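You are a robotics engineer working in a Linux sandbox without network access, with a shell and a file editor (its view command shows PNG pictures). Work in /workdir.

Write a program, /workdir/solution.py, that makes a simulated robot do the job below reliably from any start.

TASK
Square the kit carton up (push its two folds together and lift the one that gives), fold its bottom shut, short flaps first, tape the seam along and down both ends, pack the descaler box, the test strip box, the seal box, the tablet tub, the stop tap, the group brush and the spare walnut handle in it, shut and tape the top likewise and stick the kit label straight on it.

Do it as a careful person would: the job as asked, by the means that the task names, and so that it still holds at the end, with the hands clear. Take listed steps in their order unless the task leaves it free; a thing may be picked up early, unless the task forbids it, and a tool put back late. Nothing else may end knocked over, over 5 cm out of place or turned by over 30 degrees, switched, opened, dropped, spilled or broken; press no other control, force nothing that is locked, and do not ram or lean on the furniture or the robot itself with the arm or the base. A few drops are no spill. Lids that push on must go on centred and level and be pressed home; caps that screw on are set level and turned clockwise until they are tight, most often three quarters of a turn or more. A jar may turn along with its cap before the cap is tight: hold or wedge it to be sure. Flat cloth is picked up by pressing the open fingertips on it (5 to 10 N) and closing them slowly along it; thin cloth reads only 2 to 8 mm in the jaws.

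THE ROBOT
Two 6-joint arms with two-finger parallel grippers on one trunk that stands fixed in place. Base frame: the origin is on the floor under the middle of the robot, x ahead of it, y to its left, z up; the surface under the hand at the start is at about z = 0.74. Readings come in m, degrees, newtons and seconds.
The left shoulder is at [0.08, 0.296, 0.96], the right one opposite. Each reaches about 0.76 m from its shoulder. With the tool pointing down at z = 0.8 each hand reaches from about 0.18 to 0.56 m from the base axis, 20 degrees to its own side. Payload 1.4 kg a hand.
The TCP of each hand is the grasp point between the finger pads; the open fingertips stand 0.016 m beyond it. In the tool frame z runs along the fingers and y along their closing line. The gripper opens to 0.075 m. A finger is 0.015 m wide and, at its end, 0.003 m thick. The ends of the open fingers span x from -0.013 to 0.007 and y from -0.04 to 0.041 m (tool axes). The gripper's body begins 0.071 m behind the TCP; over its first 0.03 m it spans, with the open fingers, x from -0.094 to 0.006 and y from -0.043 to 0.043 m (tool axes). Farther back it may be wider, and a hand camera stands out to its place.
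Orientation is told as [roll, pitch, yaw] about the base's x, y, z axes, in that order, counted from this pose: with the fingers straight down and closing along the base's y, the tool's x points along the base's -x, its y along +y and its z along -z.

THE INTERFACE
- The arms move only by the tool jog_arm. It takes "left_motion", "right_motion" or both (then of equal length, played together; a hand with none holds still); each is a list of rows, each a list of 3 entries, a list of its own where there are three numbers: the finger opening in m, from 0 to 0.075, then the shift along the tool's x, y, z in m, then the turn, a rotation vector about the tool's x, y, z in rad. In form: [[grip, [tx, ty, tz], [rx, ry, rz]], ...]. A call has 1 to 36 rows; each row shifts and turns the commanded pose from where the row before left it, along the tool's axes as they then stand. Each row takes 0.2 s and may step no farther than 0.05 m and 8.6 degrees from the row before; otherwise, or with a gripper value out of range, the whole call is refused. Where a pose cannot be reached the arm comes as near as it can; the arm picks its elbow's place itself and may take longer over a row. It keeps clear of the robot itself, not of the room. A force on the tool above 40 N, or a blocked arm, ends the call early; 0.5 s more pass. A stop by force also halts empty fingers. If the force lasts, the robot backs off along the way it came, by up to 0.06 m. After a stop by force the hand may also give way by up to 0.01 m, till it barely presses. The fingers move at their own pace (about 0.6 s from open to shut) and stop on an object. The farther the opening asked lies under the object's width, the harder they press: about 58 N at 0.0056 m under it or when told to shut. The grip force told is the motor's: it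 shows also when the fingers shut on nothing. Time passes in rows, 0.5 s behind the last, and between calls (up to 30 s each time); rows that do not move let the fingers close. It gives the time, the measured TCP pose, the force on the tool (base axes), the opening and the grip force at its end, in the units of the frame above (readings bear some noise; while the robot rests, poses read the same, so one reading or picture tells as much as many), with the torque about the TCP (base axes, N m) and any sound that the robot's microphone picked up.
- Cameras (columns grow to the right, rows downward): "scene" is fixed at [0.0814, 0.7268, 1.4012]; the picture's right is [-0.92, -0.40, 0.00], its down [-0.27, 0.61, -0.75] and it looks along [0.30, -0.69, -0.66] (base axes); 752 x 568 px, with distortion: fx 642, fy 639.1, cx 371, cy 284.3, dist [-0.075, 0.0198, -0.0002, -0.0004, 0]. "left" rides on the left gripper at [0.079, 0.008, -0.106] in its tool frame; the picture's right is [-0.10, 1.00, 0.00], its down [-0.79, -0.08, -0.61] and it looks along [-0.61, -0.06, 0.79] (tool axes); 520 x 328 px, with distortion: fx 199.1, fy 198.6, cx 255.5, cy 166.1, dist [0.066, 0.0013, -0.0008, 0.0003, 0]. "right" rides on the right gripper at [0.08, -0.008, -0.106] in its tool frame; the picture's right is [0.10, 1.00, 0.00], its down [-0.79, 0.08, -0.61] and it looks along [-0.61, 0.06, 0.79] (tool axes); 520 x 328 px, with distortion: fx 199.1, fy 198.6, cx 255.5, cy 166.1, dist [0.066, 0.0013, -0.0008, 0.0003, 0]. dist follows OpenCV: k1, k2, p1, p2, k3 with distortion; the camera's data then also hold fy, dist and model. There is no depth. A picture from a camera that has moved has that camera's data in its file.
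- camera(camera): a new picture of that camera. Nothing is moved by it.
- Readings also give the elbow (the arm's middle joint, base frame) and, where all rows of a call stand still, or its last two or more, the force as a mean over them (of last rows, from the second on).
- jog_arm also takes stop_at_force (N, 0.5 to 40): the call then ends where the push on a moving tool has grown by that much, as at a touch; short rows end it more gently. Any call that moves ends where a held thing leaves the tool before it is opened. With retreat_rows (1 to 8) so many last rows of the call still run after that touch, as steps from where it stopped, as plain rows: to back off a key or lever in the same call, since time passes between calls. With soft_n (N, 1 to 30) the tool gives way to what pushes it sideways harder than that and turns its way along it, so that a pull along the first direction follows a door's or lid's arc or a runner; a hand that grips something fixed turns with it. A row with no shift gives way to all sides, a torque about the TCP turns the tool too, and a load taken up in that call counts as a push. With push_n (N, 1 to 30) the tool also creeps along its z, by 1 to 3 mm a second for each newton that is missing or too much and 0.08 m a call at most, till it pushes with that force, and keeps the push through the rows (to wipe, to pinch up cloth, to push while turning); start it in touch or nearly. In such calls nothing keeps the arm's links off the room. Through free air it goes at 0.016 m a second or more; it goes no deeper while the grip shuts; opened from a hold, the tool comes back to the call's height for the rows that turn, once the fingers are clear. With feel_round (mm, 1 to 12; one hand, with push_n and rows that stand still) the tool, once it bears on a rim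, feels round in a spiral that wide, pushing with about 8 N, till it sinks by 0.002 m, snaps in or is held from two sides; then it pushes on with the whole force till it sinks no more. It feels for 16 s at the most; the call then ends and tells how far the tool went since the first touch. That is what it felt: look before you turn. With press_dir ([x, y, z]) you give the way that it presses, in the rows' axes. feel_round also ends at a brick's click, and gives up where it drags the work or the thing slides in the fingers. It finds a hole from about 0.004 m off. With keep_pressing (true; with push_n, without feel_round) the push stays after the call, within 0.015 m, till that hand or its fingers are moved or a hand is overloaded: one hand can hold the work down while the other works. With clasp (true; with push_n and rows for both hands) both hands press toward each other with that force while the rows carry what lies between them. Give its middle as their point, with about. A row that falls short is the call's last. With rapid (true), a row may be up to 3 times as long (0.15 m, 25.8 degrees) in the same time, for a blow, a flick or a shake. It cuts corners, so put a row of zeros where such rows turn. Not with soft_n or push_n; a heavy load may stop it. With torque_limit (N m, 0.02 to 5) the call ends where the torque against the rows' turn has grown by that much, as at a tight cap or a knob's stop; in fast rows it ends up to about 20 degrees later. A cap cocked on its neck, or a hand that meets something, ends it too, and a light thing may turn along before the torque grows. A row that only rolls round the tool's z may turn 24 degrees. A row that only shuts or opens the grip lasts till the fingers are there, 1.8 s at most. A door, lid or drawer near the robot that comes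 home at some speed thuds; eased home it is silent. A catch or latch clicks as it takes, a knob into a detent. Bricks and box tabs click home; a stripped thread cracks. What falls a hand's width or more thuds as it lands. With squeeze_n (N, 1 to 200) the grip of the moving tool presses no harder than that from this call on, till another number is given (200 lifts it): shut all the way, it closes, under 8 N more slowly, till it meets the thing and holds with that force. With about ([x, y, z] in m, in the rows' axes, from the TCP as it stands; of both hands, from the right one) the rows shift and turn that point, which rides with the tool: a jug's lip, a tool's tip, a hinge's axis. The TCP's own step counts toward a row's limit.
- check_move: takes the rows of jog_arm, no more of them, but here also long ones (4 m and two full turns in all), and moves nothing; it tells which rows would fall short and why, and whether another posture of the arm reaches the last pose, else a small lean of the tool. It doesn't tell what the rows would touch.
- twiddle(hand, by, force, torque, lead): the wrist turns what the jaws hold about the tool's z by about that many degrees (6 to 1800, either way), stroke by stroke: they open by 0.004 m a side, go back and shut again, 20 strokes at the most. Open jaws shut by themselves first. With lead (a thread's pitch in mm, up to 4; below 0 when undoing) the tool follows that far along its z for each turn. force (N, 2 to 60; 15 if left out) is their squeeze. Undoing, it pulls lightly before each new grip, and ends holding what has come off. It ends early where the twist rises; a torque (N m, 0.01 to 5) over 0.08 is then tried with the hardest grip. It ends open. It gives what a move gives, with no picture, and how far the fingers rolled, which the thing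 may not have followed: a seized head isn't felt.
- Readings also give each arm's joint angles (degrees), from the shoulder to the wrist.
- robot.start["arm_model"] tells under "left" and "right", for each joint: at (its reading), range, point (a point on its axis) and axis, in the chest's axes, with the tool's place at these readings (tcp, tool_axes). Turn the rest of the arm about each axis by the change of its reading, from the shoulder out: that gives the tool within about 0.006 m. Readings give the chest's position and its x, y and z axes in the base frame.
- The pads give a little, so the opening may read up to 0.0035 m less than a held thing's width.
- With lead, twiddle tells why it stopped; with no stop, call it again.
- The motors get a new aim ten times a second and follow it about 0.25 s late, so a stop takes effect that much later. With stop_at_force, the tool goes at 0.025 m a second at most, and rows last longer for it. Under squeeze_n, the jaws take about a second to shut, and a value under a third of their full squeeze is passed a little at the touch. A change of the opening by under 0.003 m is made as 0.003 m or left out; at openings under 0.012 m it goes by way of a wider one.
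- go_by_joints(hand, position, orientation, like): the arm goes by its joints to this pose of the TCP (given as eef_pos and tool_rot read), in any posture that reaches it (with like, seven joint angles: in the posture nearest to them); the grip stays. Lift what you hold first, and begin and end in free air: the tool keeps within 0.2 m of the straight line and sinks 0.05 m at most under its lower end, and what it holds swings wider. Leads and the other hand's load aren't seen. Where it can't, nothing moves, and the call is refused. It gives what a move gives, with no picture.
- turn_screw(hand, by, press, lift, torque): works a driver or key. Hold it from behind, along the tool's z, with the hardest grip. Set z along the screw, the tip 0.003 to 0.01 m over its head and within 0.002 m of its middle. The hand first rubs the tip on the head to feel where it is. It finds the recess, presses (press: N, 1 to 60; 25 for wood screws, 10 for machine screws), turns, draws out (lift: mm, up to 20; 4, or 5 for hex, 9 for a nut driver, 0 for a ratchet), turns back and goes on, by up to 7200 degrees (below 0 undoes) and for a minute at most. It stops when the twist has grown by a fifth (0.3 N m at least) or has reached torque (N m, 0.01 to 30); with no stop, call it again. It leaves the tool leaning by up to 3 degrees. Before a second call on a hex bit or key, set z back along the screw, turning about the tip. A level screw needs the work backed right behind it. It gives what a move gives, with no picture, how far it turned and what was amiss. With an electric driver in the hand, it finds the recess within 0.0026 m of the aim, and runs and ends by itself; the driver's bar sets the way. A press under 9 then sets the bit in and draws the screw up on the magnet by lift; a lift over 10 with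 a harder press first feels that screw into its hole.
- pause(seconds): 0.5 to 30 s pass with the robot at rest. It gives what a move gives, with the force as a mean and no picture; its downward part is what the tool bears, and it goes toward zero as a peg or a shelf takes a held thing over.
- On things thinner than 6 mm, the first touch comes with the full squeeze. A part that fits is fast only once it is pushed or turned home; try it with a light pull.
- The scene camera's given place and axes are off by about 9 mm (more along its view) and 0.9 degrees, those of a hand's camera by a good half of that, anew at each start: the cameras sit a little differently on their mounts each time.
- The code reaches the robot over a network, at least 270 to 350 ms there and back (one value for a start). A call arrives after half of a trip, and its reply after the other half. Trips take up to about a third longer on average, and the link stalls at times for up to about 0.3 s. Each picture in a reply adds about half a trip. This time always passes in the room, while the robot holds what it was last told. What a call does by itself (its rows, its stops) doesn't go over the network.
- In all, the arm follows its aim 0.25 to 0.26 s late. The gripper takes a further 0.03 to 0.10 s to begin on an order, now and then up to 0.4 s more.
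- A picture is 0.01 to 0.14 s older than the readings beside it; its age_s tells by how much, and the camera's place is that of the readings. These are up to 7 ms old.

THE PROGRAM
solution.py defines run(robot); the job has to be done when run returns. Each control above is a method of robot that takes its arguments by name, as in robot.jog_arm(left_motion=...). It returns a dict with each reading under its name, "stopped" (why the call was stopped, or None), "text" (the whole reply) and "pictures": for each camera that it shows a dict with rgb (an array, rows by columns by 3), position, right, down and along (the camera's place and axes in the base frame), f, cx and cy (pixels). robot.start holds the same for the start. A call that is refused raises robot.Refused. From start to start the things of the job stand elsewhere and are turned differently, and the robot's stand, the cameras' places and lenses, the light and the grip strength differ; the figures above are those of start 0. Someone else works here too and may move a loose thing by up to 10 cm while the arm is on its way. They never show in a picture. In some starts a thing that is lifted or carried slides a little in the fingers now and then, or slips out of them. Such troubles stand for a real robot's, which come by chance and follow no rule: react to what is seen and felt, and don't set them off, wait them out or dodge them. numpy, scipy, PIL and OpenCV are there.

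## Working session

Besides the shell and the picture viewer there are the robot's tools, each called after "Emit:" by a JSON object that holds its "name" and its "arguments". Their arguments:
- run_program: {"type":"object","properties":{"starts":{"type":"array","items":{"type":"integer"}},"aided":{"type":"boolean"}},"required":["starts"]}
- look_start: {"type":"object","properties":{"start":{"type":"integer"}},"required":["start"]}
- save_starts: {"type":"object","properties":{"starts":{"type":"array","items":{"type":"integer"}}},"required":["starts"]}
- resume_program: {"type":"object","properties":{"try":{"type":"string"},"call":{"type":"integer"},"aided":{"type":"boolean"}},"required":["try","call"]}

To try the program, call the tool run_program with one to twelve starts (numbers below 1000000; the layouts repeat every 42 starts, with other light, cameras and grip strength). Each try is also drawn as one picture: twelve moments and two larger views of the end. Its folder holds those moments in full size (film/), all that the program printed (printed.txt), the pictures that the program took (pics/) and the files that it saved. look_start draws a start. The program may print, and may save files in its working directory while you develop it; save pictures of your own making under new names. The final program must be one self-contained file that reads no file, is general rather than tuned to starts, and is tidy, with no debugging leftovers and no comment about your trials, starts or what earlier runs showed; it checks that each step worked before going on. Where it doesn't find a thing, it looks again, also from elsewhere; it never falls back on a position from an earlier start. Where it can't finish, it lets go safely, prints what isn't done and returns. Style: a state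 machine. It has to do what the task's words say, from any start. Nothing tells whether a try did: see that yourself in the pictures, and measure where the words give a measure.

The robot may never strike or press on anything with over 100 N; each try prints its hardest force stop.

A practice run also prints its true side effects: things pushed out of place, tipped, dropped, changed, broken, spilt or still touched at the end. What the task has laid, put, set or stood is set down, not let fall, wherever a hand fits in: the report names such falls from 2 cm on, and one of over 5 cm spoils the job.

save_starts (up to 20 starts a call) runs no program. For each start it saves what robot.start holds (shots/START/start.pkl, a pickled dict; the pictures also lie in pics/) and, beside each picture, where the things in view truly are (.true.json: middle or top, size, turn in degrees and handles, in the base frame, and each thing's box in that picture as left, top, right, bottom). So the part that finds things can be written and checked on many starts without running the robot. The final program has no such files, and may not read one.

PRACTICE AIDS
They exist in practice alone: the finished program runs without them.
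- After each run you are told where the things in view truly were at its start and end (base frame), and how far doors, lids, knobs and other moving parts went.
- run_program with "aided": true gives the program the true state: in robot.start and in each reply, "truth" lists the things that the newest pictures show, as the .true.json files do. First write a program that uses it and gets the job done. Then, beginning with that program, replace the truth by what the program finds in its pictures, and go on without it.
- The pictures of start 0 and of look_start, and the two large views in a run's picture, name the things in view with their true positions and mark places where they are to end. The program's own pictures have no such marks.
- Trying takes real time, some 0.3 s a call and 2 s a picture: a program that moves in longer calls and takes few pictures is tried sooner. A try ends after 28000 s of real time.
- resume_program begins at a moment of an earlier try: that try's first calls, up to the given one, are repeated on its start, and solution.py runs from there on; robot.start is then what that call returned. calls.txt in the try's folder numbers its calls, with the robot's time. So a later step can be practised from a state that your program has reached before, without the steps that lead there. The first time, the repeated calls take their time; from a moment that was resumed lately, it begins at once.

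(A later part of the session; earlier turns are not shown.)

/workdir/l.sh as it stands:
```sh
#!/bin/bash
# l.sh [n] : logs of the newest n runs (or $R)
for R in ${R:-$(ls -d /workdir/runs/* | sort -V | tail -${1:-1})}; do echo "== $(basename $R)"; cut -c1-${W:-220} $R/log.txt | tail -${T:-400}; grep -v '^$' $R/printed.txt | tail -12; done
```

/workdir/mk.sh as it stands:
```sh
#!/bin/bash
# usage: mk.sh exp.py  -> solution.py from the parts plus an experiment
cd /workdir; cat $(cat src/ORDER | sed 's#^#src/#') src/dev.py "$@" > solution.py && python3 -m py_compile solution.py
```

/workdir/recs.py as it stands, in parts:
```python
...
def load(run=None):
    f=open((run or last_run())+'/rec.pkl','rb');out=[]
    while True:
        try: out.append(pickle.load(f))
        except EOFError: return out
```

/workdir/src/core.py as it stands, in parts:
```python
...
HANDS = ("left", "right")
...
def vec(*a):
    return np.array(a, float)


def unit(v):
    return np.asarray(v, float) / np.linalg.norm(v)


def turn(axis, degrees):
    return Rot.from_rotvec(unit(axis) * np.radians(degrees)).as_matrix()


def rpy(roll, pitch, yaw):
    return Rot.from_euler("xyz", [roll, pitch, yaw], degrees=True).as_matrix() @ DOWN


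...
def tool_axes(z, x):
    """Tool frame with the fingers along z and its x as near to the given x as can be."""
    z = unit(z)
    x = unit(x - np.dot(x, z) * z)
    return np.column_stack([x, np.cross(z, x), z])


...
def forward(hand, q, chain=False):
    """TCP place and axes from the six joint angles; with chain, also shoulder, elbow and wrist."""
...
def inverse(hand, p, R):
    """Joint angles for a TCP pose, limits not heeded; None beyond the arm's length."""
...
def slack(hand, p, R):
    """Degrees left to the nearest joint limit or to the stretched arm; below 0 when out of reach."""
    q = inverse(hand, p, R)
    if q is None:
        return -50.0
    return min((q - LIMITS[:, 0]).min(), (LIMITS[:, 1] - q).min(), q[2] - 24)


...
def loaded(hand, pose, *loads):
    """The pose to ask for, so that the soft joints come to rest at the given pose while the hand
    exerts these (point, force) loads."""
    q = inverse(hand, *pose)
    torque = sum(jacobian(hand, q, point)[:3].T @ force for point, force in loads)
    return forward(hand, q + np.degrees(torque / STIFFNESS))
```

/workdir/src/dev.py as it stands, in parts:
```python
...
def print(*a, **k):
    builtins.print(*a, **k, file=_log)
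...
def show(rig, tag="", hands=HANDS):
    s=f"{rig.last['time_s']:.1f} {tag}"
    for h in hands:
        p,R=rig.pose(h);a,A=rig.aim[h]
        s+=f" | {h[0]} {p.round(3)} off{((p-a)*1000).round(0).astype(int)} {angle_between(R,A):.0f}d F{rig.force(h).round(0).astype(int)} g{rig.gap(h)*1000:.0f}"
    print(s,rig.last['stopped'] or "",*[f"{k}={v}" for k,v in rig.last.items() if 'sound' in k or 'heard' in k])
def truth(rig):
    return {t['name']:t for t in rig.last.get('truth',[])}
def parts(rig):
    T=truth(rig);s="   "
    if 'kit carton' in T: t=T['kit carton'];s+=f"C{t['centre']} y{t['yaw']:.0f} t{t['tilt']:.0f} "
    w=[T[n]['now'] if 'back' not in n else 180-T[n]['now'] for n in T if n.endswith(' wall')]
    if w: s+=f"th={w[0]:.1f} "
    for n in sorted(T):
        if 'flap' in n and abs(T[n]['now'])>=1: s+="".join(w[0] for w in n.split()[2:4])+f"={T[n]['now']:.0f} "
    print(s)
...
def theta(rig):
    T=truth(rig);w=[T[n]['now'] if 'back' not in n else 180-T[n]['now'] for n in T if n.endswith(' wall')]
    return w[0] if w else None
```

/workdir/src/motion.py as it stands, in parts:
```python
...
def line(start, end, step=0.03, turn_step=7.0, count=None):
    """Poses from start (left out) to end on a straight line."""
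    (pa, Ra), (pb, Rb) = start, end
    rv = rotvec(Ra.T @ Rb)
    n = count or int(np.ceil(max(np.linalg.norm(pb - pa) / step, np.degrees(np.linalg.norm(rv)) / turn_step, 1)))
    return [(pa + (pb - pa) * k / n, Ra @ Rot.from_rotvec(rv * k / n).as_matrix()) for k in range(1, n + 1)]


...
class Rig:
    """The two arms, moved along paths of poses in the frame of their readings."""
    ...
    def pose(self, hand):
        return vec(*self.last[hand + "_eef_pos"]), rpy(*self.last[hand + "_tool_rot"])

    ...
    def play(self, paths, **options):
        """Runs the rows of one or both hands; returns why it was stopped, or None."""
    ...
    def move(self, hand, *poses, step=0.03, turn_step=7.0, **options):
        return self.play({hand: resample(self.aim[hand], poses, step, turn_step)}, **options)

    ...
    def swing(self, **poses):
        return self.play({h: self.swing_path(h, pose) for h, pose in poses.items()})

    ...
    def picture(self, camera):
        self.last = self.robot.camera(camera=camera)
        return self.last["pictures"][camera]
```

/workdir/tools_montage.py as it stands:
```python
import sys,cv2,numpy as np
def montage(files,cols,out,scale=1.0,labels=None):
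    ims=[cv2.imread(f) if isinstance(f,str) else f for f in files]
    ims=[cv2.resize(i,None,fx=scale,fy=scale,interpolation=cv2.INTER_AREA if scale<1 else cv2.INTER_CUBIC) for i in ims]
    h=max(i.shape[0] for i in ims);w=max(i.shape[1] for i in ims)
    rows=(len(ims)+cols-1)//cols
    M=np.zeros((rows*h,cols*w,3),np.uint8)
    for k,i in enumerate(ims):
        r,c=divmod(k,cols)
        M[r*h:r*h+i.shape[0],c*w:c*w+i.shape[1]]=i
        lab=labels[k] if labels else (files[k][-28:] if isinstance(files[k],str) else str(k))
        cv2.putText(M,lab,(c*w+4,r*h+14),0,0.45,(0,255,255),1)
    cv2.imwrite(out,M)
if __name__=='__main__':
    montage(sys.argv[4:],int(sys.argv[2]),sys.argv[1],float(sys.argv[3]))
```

Emit:
{"name": "run_program", "arguments": {"starts": [6], "aided": true}}

```text
start 6: the program crashed; ended at 28 s after 15 calls; force stops 0; side effects: wk carton is still touched; wk carton back is still touched; picture: runs/013_start6/film.png
truly, at the start (base frame, m): kit carton middle [0.465, 0.025, 0.742], turned -90.0 degrees; descaler box middle [0.628, 0.293, 0.757], turned -19.0 degrees; kit carton inside top [0.42, 0.025, 0.828], turned -90.0 degrees; test strip box middle [0.329, 0.345, 0.751], turned -60.0 degrees; seal box middle [0.475, 0.264, 0.753], turned 76.0 degrees; tablet tub middle [0.507, 0.365, 0.759], turned 149.0 degrees; stop tap middle [0.431, 0.173, 0.758], turned -6.0 degrees; group brush middle [0.683, 0.19, 0.755], turned 168.0 degrees; spare walnut handle middle [0.71, -0.046, 0.754], turned -17.0 degrees; kit label middle [0.695, -0.2, 0.815], turned -90.0 degrees; blue tape gun middle [0.493, -0.396, 0.769], turned 2.0 degrees; kit carton right bottom flap middle [0.375, -0.18, 0.745], turned to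 -0.0 degrees (shut 90.0, open 0.0); kit carton back bottom flap middle [0.371, -0.145, 0.752], turned to 0.0 degrees (shut 90.0, open 0.0); kit carton right wall middle [0.465, -0.18, 0.745], turned to 2.0 degrees (shut 90.0, open 0.0); kit carton back wall middle [0.465, -0.145, 0.752], turned to 178.0 degrees (shut 90.0, open 0.0)
truly, at the end (base frame, m): kit carton middle [0.463, 0.037, 0.779], turned -90.0 degrees; descaler box middle [0.628, 0.293, 0.757], turned -19.0 degrees; kit carton inside top [0.416, 0.063, 0.861], turned -90.0 degrees; test strip box middle [0.329, 0.345, 0.751], turned -60.0 degrees; seal box middle [0.475, 0.264, 0.753], turned 76.0 degrees; tablet tub middle [0.507, 0.365, 0.759], turned 149.0 degrees; stop tap middle [0.431, 0.173, 0.758], turned -6.0 degrees; group brush middle [0.683, 0.19, 0.755], turned 168.0 degrees; spare walnut handle middle [0.71, -0.046, 0.754], turned -17.0 degrees; kit label middle [0.695, -0.2, 0.815], turned -90.0 degrees; kit carton right wall middle [0.462, -0.158, 0.843], turned to 2.0 degrees (shut 90.0, open 0.0); kit carton left wall middle [0.463, 0.072, 0.775], turned to 2.0 degrees (shut 90.0, open 0.0); kit carton left top flap middle [0.553, 0.073, 0.776], turned to 0.0 degrees (shut 90.0, open 0.0); kit carton back wall middle [0.462, -0.122, 0.839], turned to 178.0 degrees (shut 90.0, open 0.0); kit carton right bottom flap middle [0.372, -0.158, 0.841], turned to -0.0 degrees (shut 90.0, open 0.0); kit carton left bottom flap middle [0.373, 0.072, 0.773], turned to -0.0 degrees (shut 90.0, open 0.0)
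truly, parts that move: kit carton right bottom flap turns from 90 (shut) to 0 (open) degrees: -0 at the start, -0 to -0 on the way, -0 at the end; kit carton back bottom flap turns from 90 (shut) to 0 (open) degrees: 0 at the start, 0 to 0 on the way, 0 at the end; kit carton right wall turns from 90 (shut) to 0 (open) degrees: 2 at the start, 2 to 2 on the way, 2 at the end; kit carton back wall turns from 90 (shut) to 0 (open) degrees: 178 at the start, 178 to 178 on the way, 178 at the end; kit carton left wall turns from 90 (shut) to 0 (open) degrees: 2 at the start, 2 to 2 on the way, 2 at the end; kit carton left top flap turns from 90 (shut) to 0 (open) degrees: 0 at the start, 0 to 0 on the way, 0 at the end; kit carton left bottom flap turns from 90 (shut) to 0 (open) degrees: 0 at the start, 0 to 0 on the way, -0 at the end
AttributeError: 'NoneType' object has no attribute 'radians'

The above exception was the direct cause of the following exception:

Traceback (most recent call last):
  File "solution.py", line 305, in run
    S=[pair(th,np.interp(th,[12,30,50,75],[P,7,4,2]),np.interp(th,[55,75],[0,3])) for th in np.arange(th0,th1+.1,2.5)]
       ~~~~^^^^^^^^^^^^^^^^^^^^^^^^^^^^^^^^^^^^^^^^^^^^^^^^^^^^^^^^^^^^^^^^^^^^^^
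  File "solution.py", line 302, in pair
    return loaded('left',tool(L1,np.interp(th,[50,80],[tl,45])),(L1,P*d-4*Z)),loaded('right',tool(tip,tr,np.interp(th,[20,90],[0,12])),(tip,-P*d-down*Z))
                                                                              ~~~~~~^^^^^^^^^^^^^^^^^^^^^^^^^^^^^^^^^^^^^^^^^^^^^^^^^^^^^^^^^^^^^^^^^^^^^
  File "solution.py", line 140, in loaded
    torque = sum(jacobian(hand, q, point)[:3].T @ force for point, force in loads)
  File "solution.py", line 140, in <genexpr>
    torque = sum(jacobian(hand, q, point)[:3].T @ force for point, force in loads)
                 ~~~~~~~~^^^^^^^^^^^^^^^^
  File "solution.py", line 123, in jacobian
    p, R = forward(hand, q)
           ~~~~~~~^^^^^^^^^
  File "solution.py", line 71, in forward
    a = np.radians(q)
TypeError: loop of ufunc does not support argument 0 of type NoneType which has no callable radians method
```

```bash
cd /workdir && ./l.sh
```

```text
== 013_start6
8.2  | l [0.485 0.16  0.758] off[ 7 28  5] 4d F[1 9 4] g0 | r [ 0.485 -0.26   0.758] off[  1 -25  -3] 4d F[ 0 -6  0] g0 
23.0 P=26 | l [0.483 0.156 0.76 ] off[ 24  96 -28] 19d F[ 4 28  6] g0 | r [ 0.483 -0.254  0.789] off[  16 -125  -36] 26d F[  0 -25   1] g0 
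   C[0.464, 0.032, 0.751] y-90 t4 th=2.0 
25.5 30 | l [0.485 0.16  0.758] off[ 6 30  2] 5d F[ 0 10  5] g0 | r [ 0.484 -0.254  0.826] off[  1 -44  -6] 8d F[ 2 -8  0] g0 
   C[0.464, 0.033, 0.762] y-90 t9 th=2.0 
28.2 50 | l [0.485 0.161 0.758] off[ 5 15  8] 2d F[-2  5  4] g0 | r [ 0.481 -0.239  0.884] off[ -4 -52   8] 10d F[ 5 -8  4] g0 
   C[0.463, 0.037, 0.779] y-90 t17 th=2.0 
                                                                              ~~~~~~^^^^^^^^^^^^^^^^^^^^^^^^^^^^^^^^^^^^^^^^^^^^^^^^^^^^^^^^^^^^^^^^^^^^^
  File "solution.py", line 140, in loaded
    torque = sum(jacobian(hand, q, point)[:3].T @ force for point, force in loads)
  File "solution.py", line 140, in <genexpr>
    torque = sum(jacobian(hand, q, point)[:3].T @ force for point, force in loads)
                 ~~~~~~~~^^^^^^^^^^^^^^^^
  File "solution.py", line 123, in jacobian
    p, R = forward(hand, q)
           ~~~~~~~^^^^^^^^^
  File "solution.py", line 71, in forward
    a = np.radians(q)
TypeError: loop of ufunc does not support argument 0 of type NoneType which has no callable radians method
```

```bash
cd /workdir && cat > exp/e10.py <<'EOF'
def run(robot):
    rig=Rig(robot)
    u=-Y;w=X
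    def tool(tip,tilt,pitch=0):
        z=turn(u,pitch)@(-np.cos(np.radians(tilt))*Z+np.sin(np.radians(tilt))*u)
        R=tool_axes(z,-w);return tip-0.016*z,R
    rig.grip={'left':0.0,'right':0.0}
    def go(A,B,n=5): rig.play({'left':line(rig.aim['left'],A,count=n),'right':line(rig.aim['right'],B,count=n)})
    first=True
    for tl,hl,tr,hr in [(42,0,30,4),(42,0,30,6),(30,2,30,4),(30,2,30,6),(30,4,30,6),(30,0,30,6),(48,0,30,6),(42,0,30,0),(42,0,30,8),(30,3,30,2),(30,0,30,10),(30,6,30,6)]:
        c=vec(*truth(rig)['kit carton']['centre']);c[2]=0.74;c[0]+=0.03
        lf=c-0.12*u;rf=c+0.29*u
        L0=lf-0.010*u;R0=rf+0.010*u
        if first: rig.swing(left=tool(L0+0.07*Z,tl),right=tool(R0+0.07*Z,-tr))
        first=False
        go(tool(L0+.02*Z,tl),tool(R0+.02*Z,-tr))
        go(loaded('left',tool(L0,tl),(L0,-2*Z)),loaded('right',tool(R0,-tr),(R0,-2*Z)))
        z0={h:rig.pose(h)[0][2] for h in HANDS};want={'left':hl/1000,'right':hr/1000}
        base={'left':tool(L0,tl),'right':tool(R0,-tr)}
        cmd={h:base[h][0].copy() for h in HANDS}
        for h in HANDS: cmd[h][2]=z0[h]+want[h]+0.002 if want[h] else z0[h]-0.006
        for k in range(4):
            go(*[(cmd[h],base[h][1]) for h in HANDS],1)
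            err={h:z0[h]+want[h]-rig.pose(h)[0][2] if want[h] else 0 for h in HANDS}
            if max(err.values())<0.0007: break
            for h in HANDS: cmd[h][2]+=max(0,err[h])
        hov=[round((rig.pose(h)[0][2]-z0[h])*1000,1) for h in HANDS]
        A=lambda P,d:loaded('left',(cmd['left']+0.007*u,base['left'][1]),(lf,P*u-d*Z))
        B=lambda P,lift:loaded('right',(cmd['right']-0.007*u+lift*Z,base['right'][1]),(rf,-P*u))
        go(A(1.5,0),B(1.5,0),4)
        con=[round((rig.pose(h)[0][2]-z0[h])*1000,1) for h in HANDS]
        go(A(6,1),B(6,0),4)
        con2=[round((rig.pose(h)[0][2]-z0[h])*1000,1) for h in HANDS]
        d0=np.linalg.norm(rig.pose('left')[0]-rig.pose('right')[0]);res='locked'
        for P in range(7,24,2):
            go(A(P,3),B(P,0.018),3)
            d=np.linalg.norm(rig.pose('left')[0]-rig.pose('right')[0])
            if theta(rig)>3.5: res='open';break
            if d<d0-0.02: res='slip';break
        print((tl,hl,tr,hr),'hover',hov,'contact',con,con2,res,P,round(d0,4),round(d,4),theta(rig),truth(rig)['kit carton']['centre'])
        if res=='slip': break
        go(A(4,1),B(4,0),8)
        go(tool(L0,tl),tool(R0,-tr))
EOF
./mk.sh exp/e10.py
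```

```text
(no output)
```

Emit:
{"name": "run_program", "arguments": {"starts": [6], "aided": true}}

```text
start 6: the program ran to its end; ended at 18 s after 11 calls; force stops 0; side effects: wk carton left is still touched; picture: runs/014_start6/film.png
truly, at the start (base frame, m): kit carton middle [0.465, 0.025, 0.742], turned -90.0 degrees; descaler box middle [0.628, 0.293, 0.757], turned -19.0 degrees; kit carton inside top [0.42, 0.025, 0.828], turned -90.0 degrees; test strip box middle [0.329, 0.345, 0.751], turned -60.0 degrees; seal box middle [0.475, 0.264, 0.753], turned 76.0 degrees; tablet tub middle [0.507, 0.365, 0.759], turned 149.0 degrees; stop tap middle [0.431, 0.173, 0.758], turned -6.0 degrees; group brush middle [0.683, 0.19, 0.755], turned 168.0 degrees; spare walnut handle middle [0.71, -0.046, 0.754], turned -17.0 degrees; kit label middle [0.695, -0.2, 0.815], turned -90.0 degrees; blue tape gun middle [0.493, -0.396, 0.769], turned 2.0 degrees; kit carton right bottom flap middle [0.375, -0.18, 0.745], turned to -0.0 degrees (shut 90.0, open 0.0); kit carton back bottom flap middle [0.371, -0.145, 0.752], turned to 0.0 degrees (shut 90.0, open 0.0); kit carton right wall middle [0.465, -0.18, 0.745], turned to 2.0 degrees (shut 90.0, open 0.0); kit carton back wall middle [0.465, -0.145, 0.752], turned to 178.0 degrees (shut 90.0, open 0.0)
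truly, at the end (base frame, m): kit carton middle [0.461, 0.035, 0.742], turned -88.0 degrees; descaler box middle [0.628, 0.293, 0.757], turned -19.0 degrees; kit carton inside top [0.417, 0.033, 0.828], turned -88.0 degrees; test strip box middle [0.329, 0.345, 0.751], turned -60.0 degrees; seal box middle [0.475, 0.264, 0.753], turned 76.0 degrees; tablet tub middle [0.507, 0.365, 0.759], turned 149.0 degrees; stop tap middle [0.513, 0.195, 0.758], turned -5.0 degrees; group brush middle [0.683, 0.19, 0.755], turned 168.0 degrees; spare walnut handle middle [0.71, -0.046, 0.754], turned -17.0 degrees; kit label middle [0.695, -0.2, 0.815], turned -90.0 degrees; kit carton left wall middle [0.46, 0.07, 0.749], turned to 2.0 degrees (shut 90.0, open 0.0); kit carton right wall middle [0.468, -0.17, 0.745], turned to 2.0 degrees (shut 90.0, open 0.0); kit carton left top flap middle [0.55, 0.073, 0.749], turned to 0.0 degrees (shut 90.0, open 0.0); kit carton back wall middle [0.467, -0.135, 0.752], turned to 178.0 degrees (shut 90.0, open 0.0); kit carton right top flap middle [0.558, -0.167, 0.745], turned to -0.0 degrees (shut 90.0, open 0.0); kit carton front top flap middle [0.555, 0.038, 0.742], turned to 0.0 degrees (shut 90.0, open 0.0)
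truly, parts that move: kit carton right bottom flap turns from 90 (shut) to 0 (open) degrees: -0 at the start, -0 to -0 on the way, -0 at the end; kit carton back bottom flap turns from 90 (shut) to 0 (open) degrees: 0 at the start, 0 to 0 on the way, 0 at the end; kit carton right wall turns from 90 (shut) to 0 (open) degrees: 2 at the start, 2 to 2 on the way, 2 at the end; kit carton back wall turns from 90 (shut) to 0 (open) degrees: 178 at the start, 178 to 178 on the way, 178 at the end; kit carton left wall turns from 90 (shut) to 0 (open) degrees: 2 at the start, 2 to 2 on the way, 2 at the end; kit carton left top flap turns from 90 (shut) to 0 (open) degrees: 0 at the start, 0 to 0 on the way, 0 at the end; kit carton left bottom flap turns from 90 (shut) to 0 (open) degrees: 0 at the start, 0 to 0 on the way, 0 at the end; kit carton front top flap turns from 90 (shut) to 0 (open) degrees: 0 at the start, 0 to 0 on the way, 0 at the end
```

```bash
cd /workdir && ./l.sh | sed 's/np.float64//g'
```

```text
== 014_start6
(42, 0, 30, 4) hover [(0.5), (3.2)] contact [(-1.7), (7.6)] [(1.5), (16.9)] slip 9 0.3844 0.3602 2.0 [0.461, 0.035, 0.742]
```

```bash
cd /workdir && cat > lay.py <<'EOF'
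import json,glob,numpy as np
def things(s):
    T={}
    for f in glob.glob(f'/workdir/shots/{s}/pics/*.true.json'):
        for t in json.load(open(f))['things']: T[t['name']]=t
    return T
ITEMS=['descaler box','test strip box','seal box','tablet tub','stop tap','group brush','spare walnut handle']
if __name__=='__main__':
    import cv2
    ims=[]
    for s in range(20):
        T=things(s);im=np.full((330,400,3),255,np.uint8)
        px=lambda p:(int(200-p[1]*330),int(325-p[0]*330))
        def rect(c,a,b,yaw,col,th=-1):
            u=np.array([np.cos(np.radians(yaw)),np.sin(np.radians(yaw))]);v=np.array([-u[1],u[0]]);c=np.array(c[:2])
            P=np.array([px(c+i*a/2*u+j*b/2*v) for i,j in((1,1),(1,-1),(-1,-1),(-1,1))])
            cv2.fillPoly(im,[P],col) if th<0 else cv2.polylines(im,[P],True,col,th)
        for x in np.arange(0,1,.1): cv2.line(im,px((x,-.6)),px((x,.6)),(230,230,230))
        for y in np.arange(-.6,.61,.1): cv2.line(im,px((0,y)),px((1,y)),(230,230,230))
        rect((0.03,0),0.26,0.9,0,(90,90,90))
        if 'kit carton' in T:
            t=T['kit carton'];y=t['yaw'];u=np.array([np.cos(np.radians(y)),np.sin(np.radians(y))])
            rect(np.array(t['centre'][:2])+0.085*u,0.41,0.274,y,(120,170,210))
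        for n,col in zip(ITEMS+['kit label','blue tape gun'],[(0,130,0),(0,120,255),(0,220,220),(255,80,0),(0,0,255),(0,0,0),(30,50,130),(180,180,180),(200,120,60)]):
            if n in T: t=T[n];rect(t['centre'],t['size'][0],t['size'][1],t['yaw'],col)
        cv2.putText(im,str(s),(5,20),0,.7,(0,0,0),2);ims.append(im)
    cv2.imwrite('/workdir/tmp/lay.png',np.vstack([np.hstack(ims[i:i+5]) for i in range(0,20,5)]))
EOF
python3 lay.py
```

```text
(no output)
```

View /workdir/tmp/lay.png

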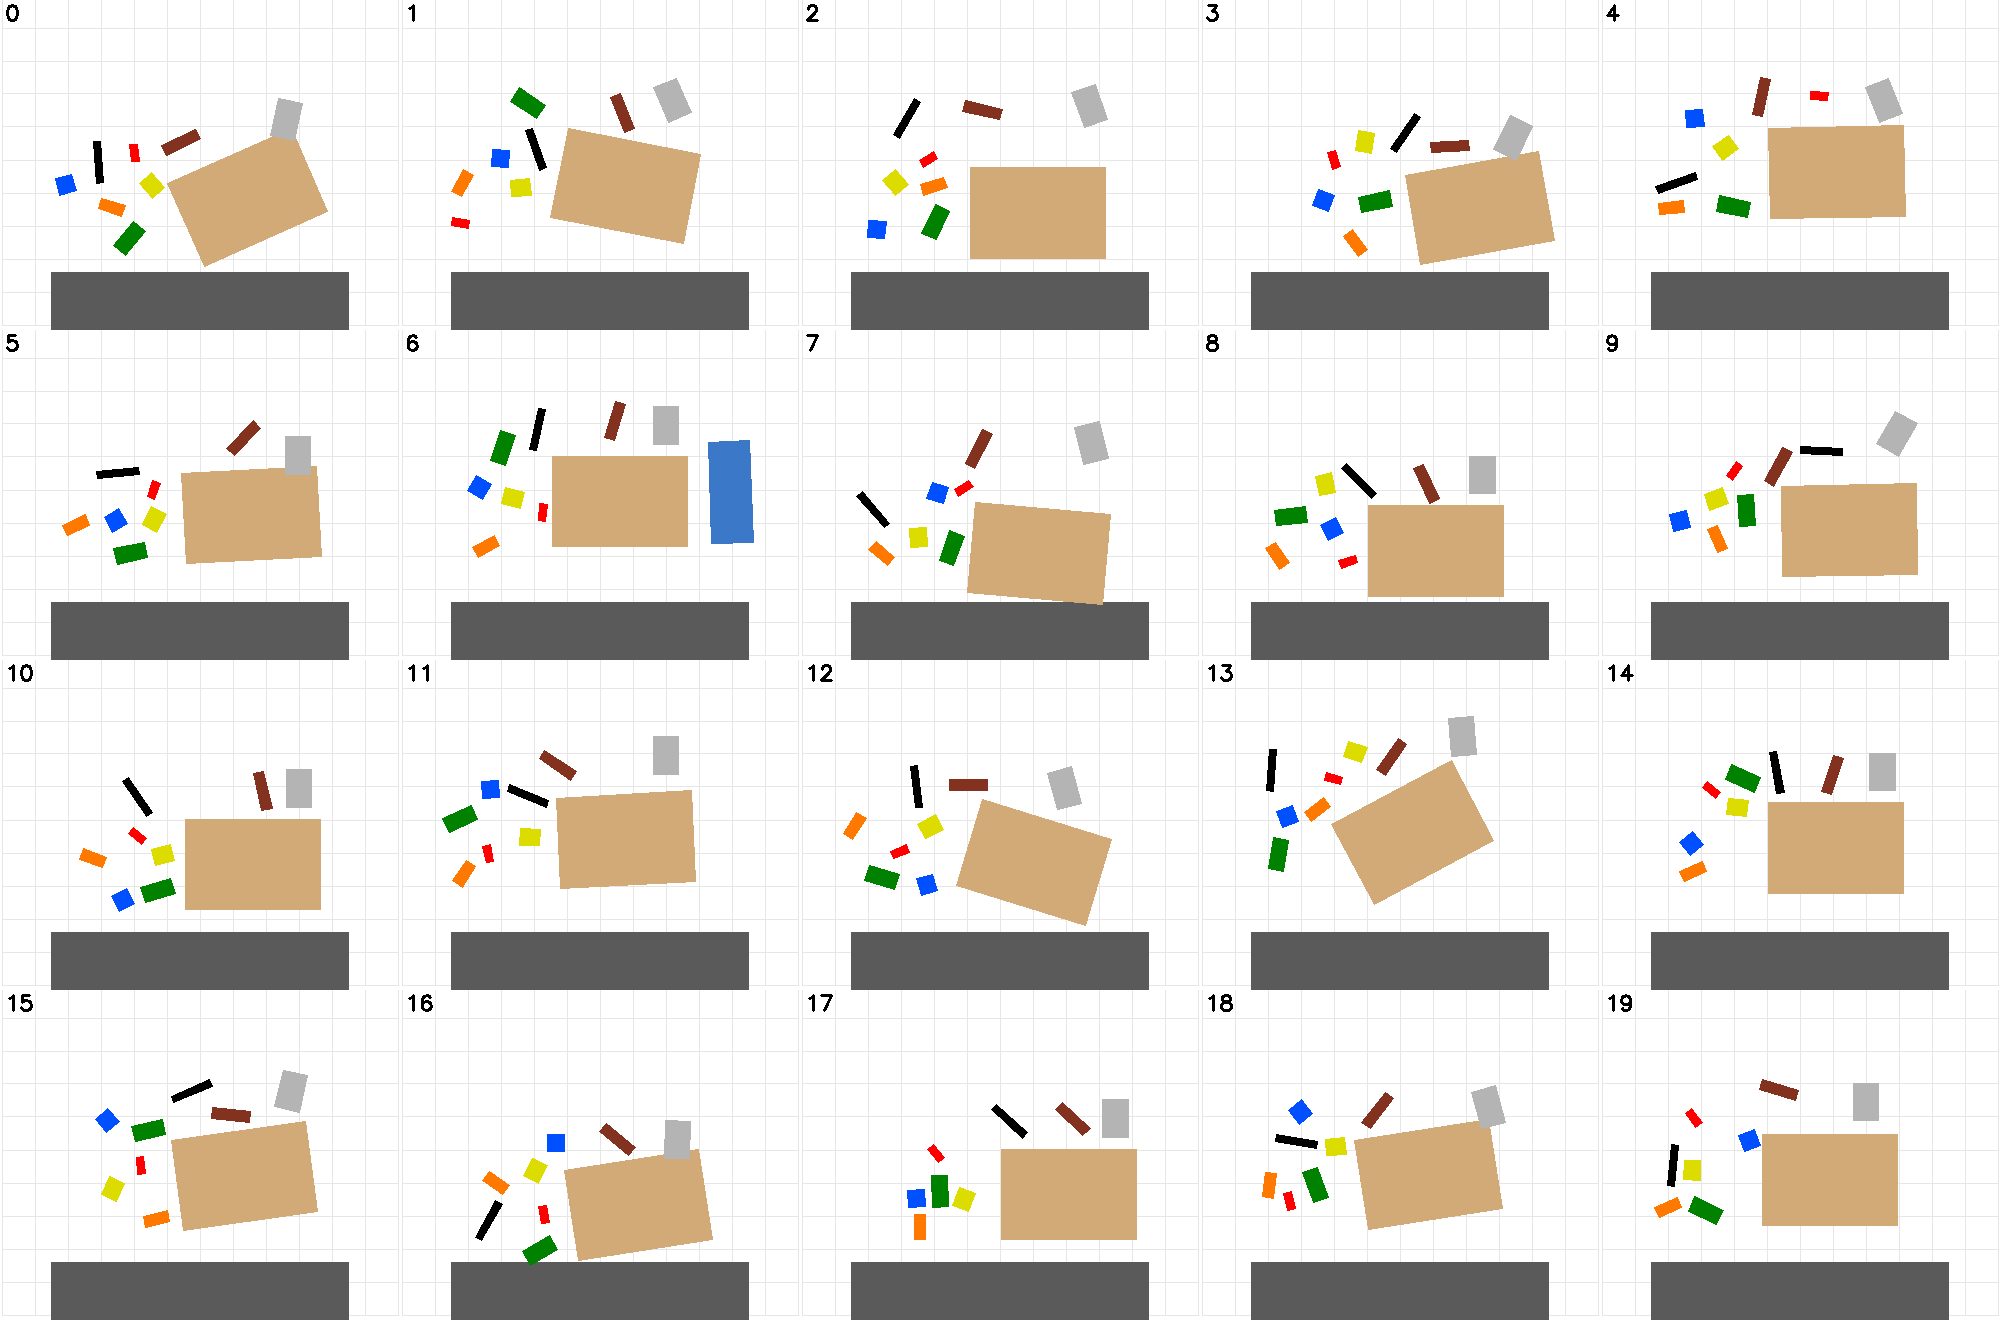

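```bash
cd /workdir && cat > exp/e10.py <<'EOF'
def run(robot):
    rig=Rig(robot)
    u=-Y;w=X
    def tool(tip,tilt,pitch=0):
        z=turn(u,pitch)@(-np.cos(np.radians(tilt))*Z+np.sin(np.radians(tilt))*u)
        R=tool_axes(z,-w);return tip-0.016*z,R
    rig.grip={'left':0.0,'right':0.0}
    def go(A,B,n=5): rig.play({'left':line(rig.aim['left'],A,count=n),'right':line(rig.aim['right'],B,count=n)})
    first=True
    for tl,tr in [(42,12),(42,0),(42,-8),(30,12),(50,12),(58,12),(20,12),(42,25),(50,-16),(50,-30),(50,-42)]:
        c=vec(*truth(rig)['kit carton']['centre']);c[2]=0.74
        lf=c-0.12*u;rf=c+0.29*u
        L0=lf-0.014*u;R0=rf+0.02*u
        if first: rig.swing(left=tool(L0+0.07*Z,tl),right=tool(R0+0.07*Z,tr))
        first=False
        go(tool(L0+.02*Z,tl),tool(R0+.02*Z,tr),7)
        go(loaded('left',tool(L0,tl),(L0,-1*Z)),tool(R0,tr))
        L1=lf-0.003*u;R1=rf+0.006*u
        A=lambda P,d:loaded('left',tool(L1,tl),(lf,P*u-d*Z))
        B=lambda P,lift:loaded('right',tool(R1+lift*Z,tr),(rf,-P*u))
        go(A(6,1.5),B(6,0),6)
        d0=np.linalg.norm(rig.pose('left')[0]-rig.pose('right')[0]);res='locked'
        for P in range(6,25,2):
            go(A(P,3),B(P,0.022),3)
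            d=np.linalg.norm(rig.pose('left')[0]-rig.pose('right')[0])
            if theta(rig)>3.5: res='open';break
            if d<d0-0.02: res='slip';break
        print((tl,tr),res,P,round(d0,4),round(d,4),theta(rig),truth(rig)['kit carton']['centre'],truth(rig)['kit carton']['tilt'])
        if res=='slip': break
        go(A(4,1),B(4,0),8)
        go(tool(L0,tl),tool(R0,tr))
EOF
./mk.sh exp/e10.py
```

```text
(no output)
```

Emit:
{"name": "run_program", "arguments": {"starts": [14], "aided": true}}

```text
start 14: the program ran to its end; ended at 62 s after 34 calls; force stops 0; side effects: none; picture: runs/015_start14/film.png
truly, at the start (base frame, m): kit carton middle [0.415, -0.025, 0.742], turned -90.0 degrees; descaler box middle [0.626, 0.173, 0.757], turned 66.0 degrees; kit carton inside top [0.37, -0.025, 0.828], turned -90.0 degrees; test strip box middle [0.344, 0.323, 0.751], turned -66.0 degrees; seal box middle [0.538, 0.19, 0.753], turned -97.0 degrees; tablet tub middle [0.43, 0.33, 0.759], turned 130.0 degrees; stop tap middle [0.59, 0.268, 0.758], turned 49.0 degrees; group brush middle [0.644, 0.07, 0.755], turned -170.0 degrees; spare walnut handle middle [0.637, -0.099, 0.754], turned 162.0 degrees; kit label middle [0.645, -0.25, 0.815], turned -90.0 degrees; kit carton back bottom flap middle [0.321, -0.195, 0.752], turned to 0.0 degrees (shut 90.0, open 0.0); kit carton front bottom flap middle [0.321, -0.025, 0.742], turned to 0.0 degrees (shut 90.0, open 0.0); kit carton left bottom flap middle [0.325, 0.01, 0.749], turned to 0.0 degrees (shut 90.0, open 0.0); kit carton right bottom flap middle [0.325, -0.23, 0.745], turned to -0.0 degrees (shut 90.0, open 0.0); kit carton back wall middle [0.415, -0.195,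 0.752], turned to 178.0 degrees (shut 90.0, open 0.0); kit carton left wall middle [0.415, 0.01, 0.749], turned to 2.0 degrees (shut 90.0, open 0.0)
truly, at the end (base frame, m): kit carton middle [0.412, 0.016, 0.742], turned -89.0 degrees; descaler box middle [0.626, 0.173, 0.757], turned 66.0 degrees; kit carton inside top [0.368, 0.015, 0.829], turned -89.0 degrees; test strip box middle [0.344, 0.323, 0.751], turned -66.0 degrees; seal box middle [0.538, 0.19, 0.753], turned -97.0 degrees; tablet tub middle [0.43, 0.33, 0.759], turned 130.0 degrees; stop tap middle [0.59, 0.268, 0.758], turned 49.0 degrees; group brush middle [0.644, 0.07, 0.755], turned -170.0 degrees; spare walnut handle middle [0.637, -0.099, 0.754], turned 162.0 degrees; kit label middle [0.645, -0.25, 0.815], turned -90.0 degrees; kit carton left wall middle [0.411, 0.051, 0.749], turned to 2.0 degrees (shut 90.0, open 0.0); kit carton right wall middle [0.416, -0.189, 0.745], turned to 2.0 degrees (shut 90.0, open 0.0); kit carton left bottom flap middle [0.322, 0.049, 0.749], turned to 0.1 degrees (shut 90.0, open 0.0); kit carton back wall middle [0.415, -0.154, 0.752], turned to 178.0 degrees (shut 90.0, open 0.0); kit carton left top flap middle [0.501, 0.053, 0.749], turned to 0.1 degrees (shut 90.0, open 0.0); kit carton right bottom flap middle [0.326, -0.191, 0.745], turned to 0.1 degrees (shut 90.0, open 0.0)
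truly, parts that move: kit carton back bottom flap turns from 90 (shut) to 0 (open) degrees: 0 at the start, 0 to 0 on the way, 0 at the end; kit carton front bottom flap turns from 90 (shut) to 0 (open) degrees: 0 at the start, 0 to 0 on the way, 0 at the end; kit carton left bottom flap turns from 90 (shut) to 0 (open) degrees: 0 at the start, 0 to 0.1 on the way, 0.1 at the end; kit carton right bottom flap turns from 90 (shut) to 0 (open) degrees: -0 at the start, -0 to 0.1 on the way, 0.1 at the end; kit carton back wall turns from 90 (shut) to 0 (open) degrees: 178 at the start, 171.7 to 178 on the way, 178 at the end; kit carton left wall turns from 90 (shut) to 0 (open) degrees: 2 at the start, 2 to 8.3 on the way, 2 at the end; kit carton right wall turns from 90 (shut) to 0 (open) degrees: 2 at the start, 2 to 8.3 on the way, 2 at the end; kit carton right top flap turns from 90 (shut) to 0 (open) degrees: -0 at the start, -0 to -0 on the way, -0 at the end
```

```bash
cd /workdir && ./l.sh | sed 's/np.float64//g'
```

```text
== 015_start14
(42, 12) open 16 0.4129 0.4047 8.3 [0.413, -0.018, 0.742] 0
(42, 0) locked 24 0.4154 0.4026 2.1 [0.413, -0.013, 0.748] 3
(42, -8) slip 12 0.416 0.3549 2.0 [0.412, 0.016, 0.742] 0
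```

```bash
cd /workdir && cat > exp/e11.py <<'EOF'
def run(robot):
    rig=Rig(robot)
    u=-Y;w=X
    def tool(tip,tilt,pitch=0):
        z=turn(u,pitch)@(-np.cos(np.radians(tilt))*Z+np.sin(np.radians(tilt))*u)
        R=tool_axes(z,-w);return tip-0.016*z,R
    rig.grip={'left':0.0,'right':0.075}
    c=vec(*truth(rig)['kit carton']['centre']);c[2]=0.74
    lf=c-0.12*u-0.125*w
    cam=lf-0.075*w+0.028*Z+0.0*u
    # left finger at the fold, seen along the fold by the right camera
    v=unit(lf+0.004*Z-cam)
    best=None
    for roll in range(-180,180,10):
      for a in (0,15,30):
        R=turn(v,roll)@tool_axes(v,-Z)@turn(Y,a)
        P=(cam-R@vec(0.08,0,-0.106),R)
        k=slack('right',*P)
        if k>2: print(roll,a,round(k),P[0].round(3),forward('right',inverse('right',*P),True)[2][3].round(3))
    for tl in (0,16,30,42,55):
        L0=lf-0.03*u
        rig.swing(left=tool(L0+0.05*Z,tl))
        for f in (1,3,6):
            rig.move('left',loaded('left',tool(L0,tl),(L0,-f*Z)),step=0.01);show(rig,f'{tl} {f}',['left'])
        rig.picture('left')
        rig.move('left',tool(L0+0.05*Z,tl))
EOF
./mk.sh exp/e11.py; python3 -c "import mujoco" 
```

```text
(no output)
```

```bash
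cd /workdir && cat > exp/e11.py <<'EOF'
def run(robot):
    rig=Rig(robot)
    u=-Y;w=X
    c=vec(*truth(rig)['kit carton']['centre']);c[2]=0.74
    rig.grip={'left':0.0,'right':0.0}
    for h,s,sg in (('left',-0.12,-1),('right',0.29,1)):
        corner=c+s*u-0.137*w
        for pitch,back,off in ((35,0.045,0.025),(10,-0.0,0.02)):
            R=rpy(0,-pitch,0)
            cam=corner-back*w+off*sg*u
            p=cam-R@vec(0.08,0,-0.106);p[2]=0.765
            rig.swing(**{h:(p+0.05*Z,R)});rig.move(h,(p,R));show(rig,'',[h])
            rig.picture(h)
            rig.move(h,(p+0.08*Z,R))
EOF
./mk.sh exp/e11.py
```

```text
(no output)
```

Emit:
{"name": "run_program", "arguments": {"starts": [14], "aided": true}}

```text
start 14: the program ran to its end; ended at 22 s after 16 calls; force stops 0; side effects: none; picture: runs/016_start14/film.png
truly, at the start (base frame, m): kit carton middle [0.415, -0.025, 0.742], turned -90.0 degrees; descaler box middle [0.626, 0.173, 0.757], turned 66.0 degrees; kit carton inside top [0.37, -0.025, 0.828], turned -90.0 degrees; test strip box middle [0.344, 0.323, 0.751], turned -66.0 degrees; seal box middle [0.538, 0.19, 0.753], turned -97.0 degrees; tablet tub middle [0.43, 0.33, 0.759], turned 130.0 degrees; stop tap middle [0.59, 0.268, 0.758], turned 49.0 degrees; group brush middle [0.644, 0.07, 0.755], turned -170.0 degrees; spare walnut handle middle [0.637, -0.099, 0.754], turned 162.0 degrees; kit label middle [0.645, -0.25, 0.815], turned -90.0 degrees; kit carton back bottom flap middle [0.321, -0.195, 0.752], turned to 0.0 degrees (shut 90.0, open 0.0); kit carton front bottom flap middle [0.321, -0.025, 0.742], turned to 0.0 degrees (shut 90.0, open 0.0); kit carton left bottom flap middle [0.325, 0.01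, 0.749], turned to 0.0 degrees (shut 90.0, open 0.0); kit carton right bottom flap middle [0.325, -0.23, 0.745], turned to -0.0 degrees (shut 90.0, open 0.0); kit carton back wall middle [0.415, -0.195, 0.752], turned to 178.0 degrees (shut 90.0, open 0.0); kit carton left wall middle [0.415, 0.01, 0.749], turned to 2.0 degrees (shut 90.0, open 0.0)
truly, at the end (base frame, m): kit carton middle [0.415, -0.025, 0.742], turned -90.0 degrees; descaler box middle [0.626, 0.173, 0.757], turned 66.0 degrees; kit carton inside top [0.37, -0.025, 0.828], turned -90.0 degrees; test strip box middle [0.344, 0.323, 0.751], turned -66.0 degrees; seal box middle [0.538, 0.19, 0.753], turned -97.0 degrees; tablet tub middle [0.43, 0.33, 0.759], turned 130.0 degrees; stop tap middle [0.59, 0.268, 0.758], turned 49.0 degrees; group brush middle [0.644, 0.07, 0.755], turned -170.0 degrees; spare walnut handle middle [0.637, -0.099, 0.754], turned 162.0 degrees; kit label middle [0.645, -0.25, 0.815], turned -90.0 degrees; kit carton right wall middle [0.415, -0.23, 0.745], turned to 2.0 degrees (shut 90.0, open 0.0); kit carton right bottom flap middle [0.325, -0.23, 0.745], turned to -0.0 degrees (shut 90.0, open 0.0); kit carton left wall middle [0.415, 0.01, 0.749], turned to 2.0 degrees (shut 90.0, open 0.0); kit carton left bottom flap middle [0.325, 0.01, 0.749], turned to 0.0 degrees (shut 90.0, open 0.0); blue tape gun middle [0.443, -0.446, 0.769], turned 2.0 degrees; kit carton back wall middle [0.415, -0.195, 0.752], turned to 178.0 degrees (shut 90.0, open 0.0)
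truly, parts that move: kit carton back bottom flap turns from 90 (shut) to 0 (open) degrees: 0 at the start, 0 to 0 on the way, 0 at the end; kit carton front bottom flap turns from 90 (shut) to 0 (open) degrees: 0 at the start, 0 to 0 on the way, 0 at the end; kit carton left bottom flap turns from 90 (shut) to 0 (open) degrees: 0 at the start, 0 to 0 on the way, 0 at the end; kit carton right bottom flap turns from 90 (shut) to 0 (open) degrees: -0 at the start, -0 to -0 on the way, -0 at the end; kit carton back wall turns from 90 (shut) to 0 (open) degrees: 178 at the start, 178 to 178 on the way, 178 at the end; kit carton left wall turns from 90 (shut) to 0 (open) degrees: 2 at the start, 2 to 2 on the way, 2 at the end; kit carton left top flap turns from 90 (shut) to 0 (open) degrees: 0 at the start, 0 to 0 on the way, 0 at the end; kit carton front top flap turns from 90 (shut) to 0 (open) degrees: 0 at the start, 0 to 0 on the way, 0 at the end
```

```bash
cd /workdir && cat > /tmp/m.py <<'EOF'
import cv2,sys,glob
sys.path.insert(0,'/workdir')
from tools_montage import montage
fs=sorted(f for f in glob.glob('runs/016_start14/pics/*.png') if '000_' not in f)
ims=[cv2.rotate(cv2.imread(f),cv2.ROTATE_180)[110:,60:460] for f in fs]
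montage(ims,2,'tmp/a.png',2.2,[f[5:] for f in fs])
EOF
python3 /tmp/m.py
```

```text
(no output)
```

View /workdir/tmp/a.png

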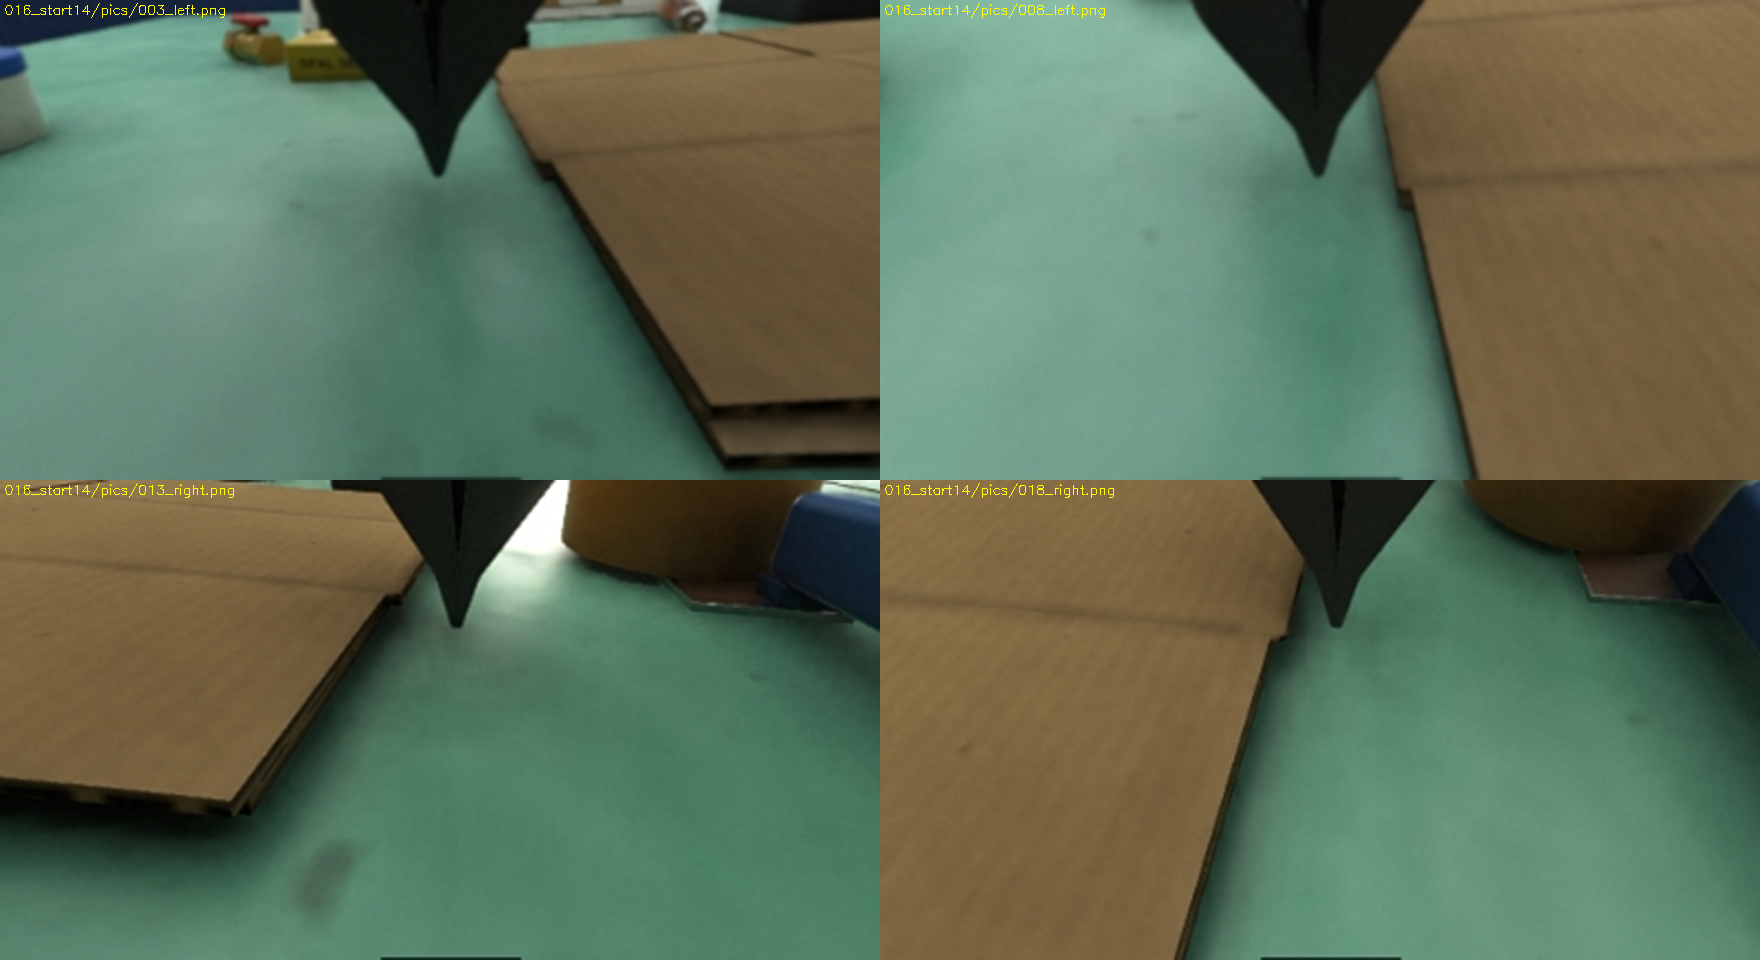

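```bash
cd /workdir && head -14 runs/015_start14/calls.txt | cut -c1-150; cat >> src/core.py <<'EOF'
EOF
python3 - <<'EOF'
import re
s=open('/workdir/src/core.py').read()
s=s.replace('''    q = inverse(hand, *pose)
    torque =''','''    q = inverse(hand, *pose)
    if q is None:
        return pose
    torque =''')
open('/workdir/src/core.py','w').write(s)
EOF
cat > exp/e12.py <<'EOF'
def run(robot):
    rig=Rig(robot)
    u=-Y;w=X
    def tool(tip,tilt,pitch=0):
        z=turn(u,pitch)@(-np.cos(np.radians(tilt))*Z+np.sin(np.radians(tilt))*u)
        R=tool_axes(z,-w);return tip-0.016*z,R
    rig.grip={'left':0.0,'right':0.0}
    def go(A,B,n=5): rig.play({'left':line(rig.aim['left'],A,count=n),'right':line(rig.aim['right'],B,count=n)})
    tl,tr=42,12
    c=vec(*truth(rig)['kit carton']['centre']);c[2]=0.74
    lf=c-0.12*u;rf=c+0.29*u
    L0=lf-0.014*u;R0=rf+0.02*u
    rig.swing(left=tool(L0+0.07*Z,tl),right=tool(R0+0.07*Z,tr))
    go(tool(L0+.02*Z,tl),tool(R0+.02*Z,tr),7)
    go(loaded('left',tool(L0,tl),(L0,-1*Z)),tool(R0,tr))
    L1=lf-0.003*u;R1=rf+0.006*u
    A=lambda P,d:loaded('left',tool(L1,tl),(lf,P*u-d*Z))
    B=lambda P,lift:loaded('right',tool(R1+lift*Z,tr),(rf,-P*u))
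    go(A(6,1.5),B(6,0),6)
    for P in range(6,25,2):
        go(A(P,3),B(P,0.022),3)
        if theta(rig)>3.5: break
    show(rig,f'P={P}');parts(rig)
    hinge=c+0.12*u+0.004*Z
    arc=lambda th:hinge+0.17*(np.cos(np.radians(th))*u+np.sin(np.radians(th))*Z)
    def pair(th,P,down=0):
        d=unit(arc(th)-lf)
        tip=arc(th)+0.006*u-0.010*Z
        return loaded('left',tool(L1,np.interp(th,[70,110],[42,55])),(L1,P*d-4*Z)),loaded('right',tool(tip,np.interp(th,[20,90],[12,0]),np.interp(th,[20,90],[0,15])),(tip,-P*d-down*Z))
    def sweep(a,b,Pa,Pb):
        n=int(abs(b-a)/2.5)+1
        S=[pair(th,p) for th,p in zip(np.linspace(a,b,n+1),np.linspace(Pa,Pb,n+1))]
        rig.play({'left':[s[0] for s in S],'right':[s[1] for s in S]})
    sweep(10,20,P,6);show(rig,'20');parts(rig)
    lo=20
    for top in (45,60,75,90,105,120):
        sweep(lo,top,4,3);show(rig,f'top {top}');parts(rig)
        # let it down on the right finger's own way back and read where it stays
        for th in np.arange(top-10,5,-10):
            sweep(th+10,th,2,1.5);t=theta(rig);print('    cmd',th,'th',t,'tilt',truth(rig)['kit carton']['tilt'])
            lo=th
            if t>th+14 or th<25: break
    rig.picture('scene')
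EOF
./mk.sh exp/e12.py
```

```text
1 2.5 s jog_arm
2 4.8 s jog_arm
3 6.8 s jog_arm
4 8.8 s jog_arm
5 10.4 s jog_arm
6 12.0 s jog_arm
7 13.6 s jog_arm
8 15.0 s jog_arm
9 16.6 s jog_arm
10 18.1 s jog_arm
11 20.6 s jog_arm
12 22.5 s jog_arm
13 24.8 s jog_arm
14 26.8 s jog_arm
```

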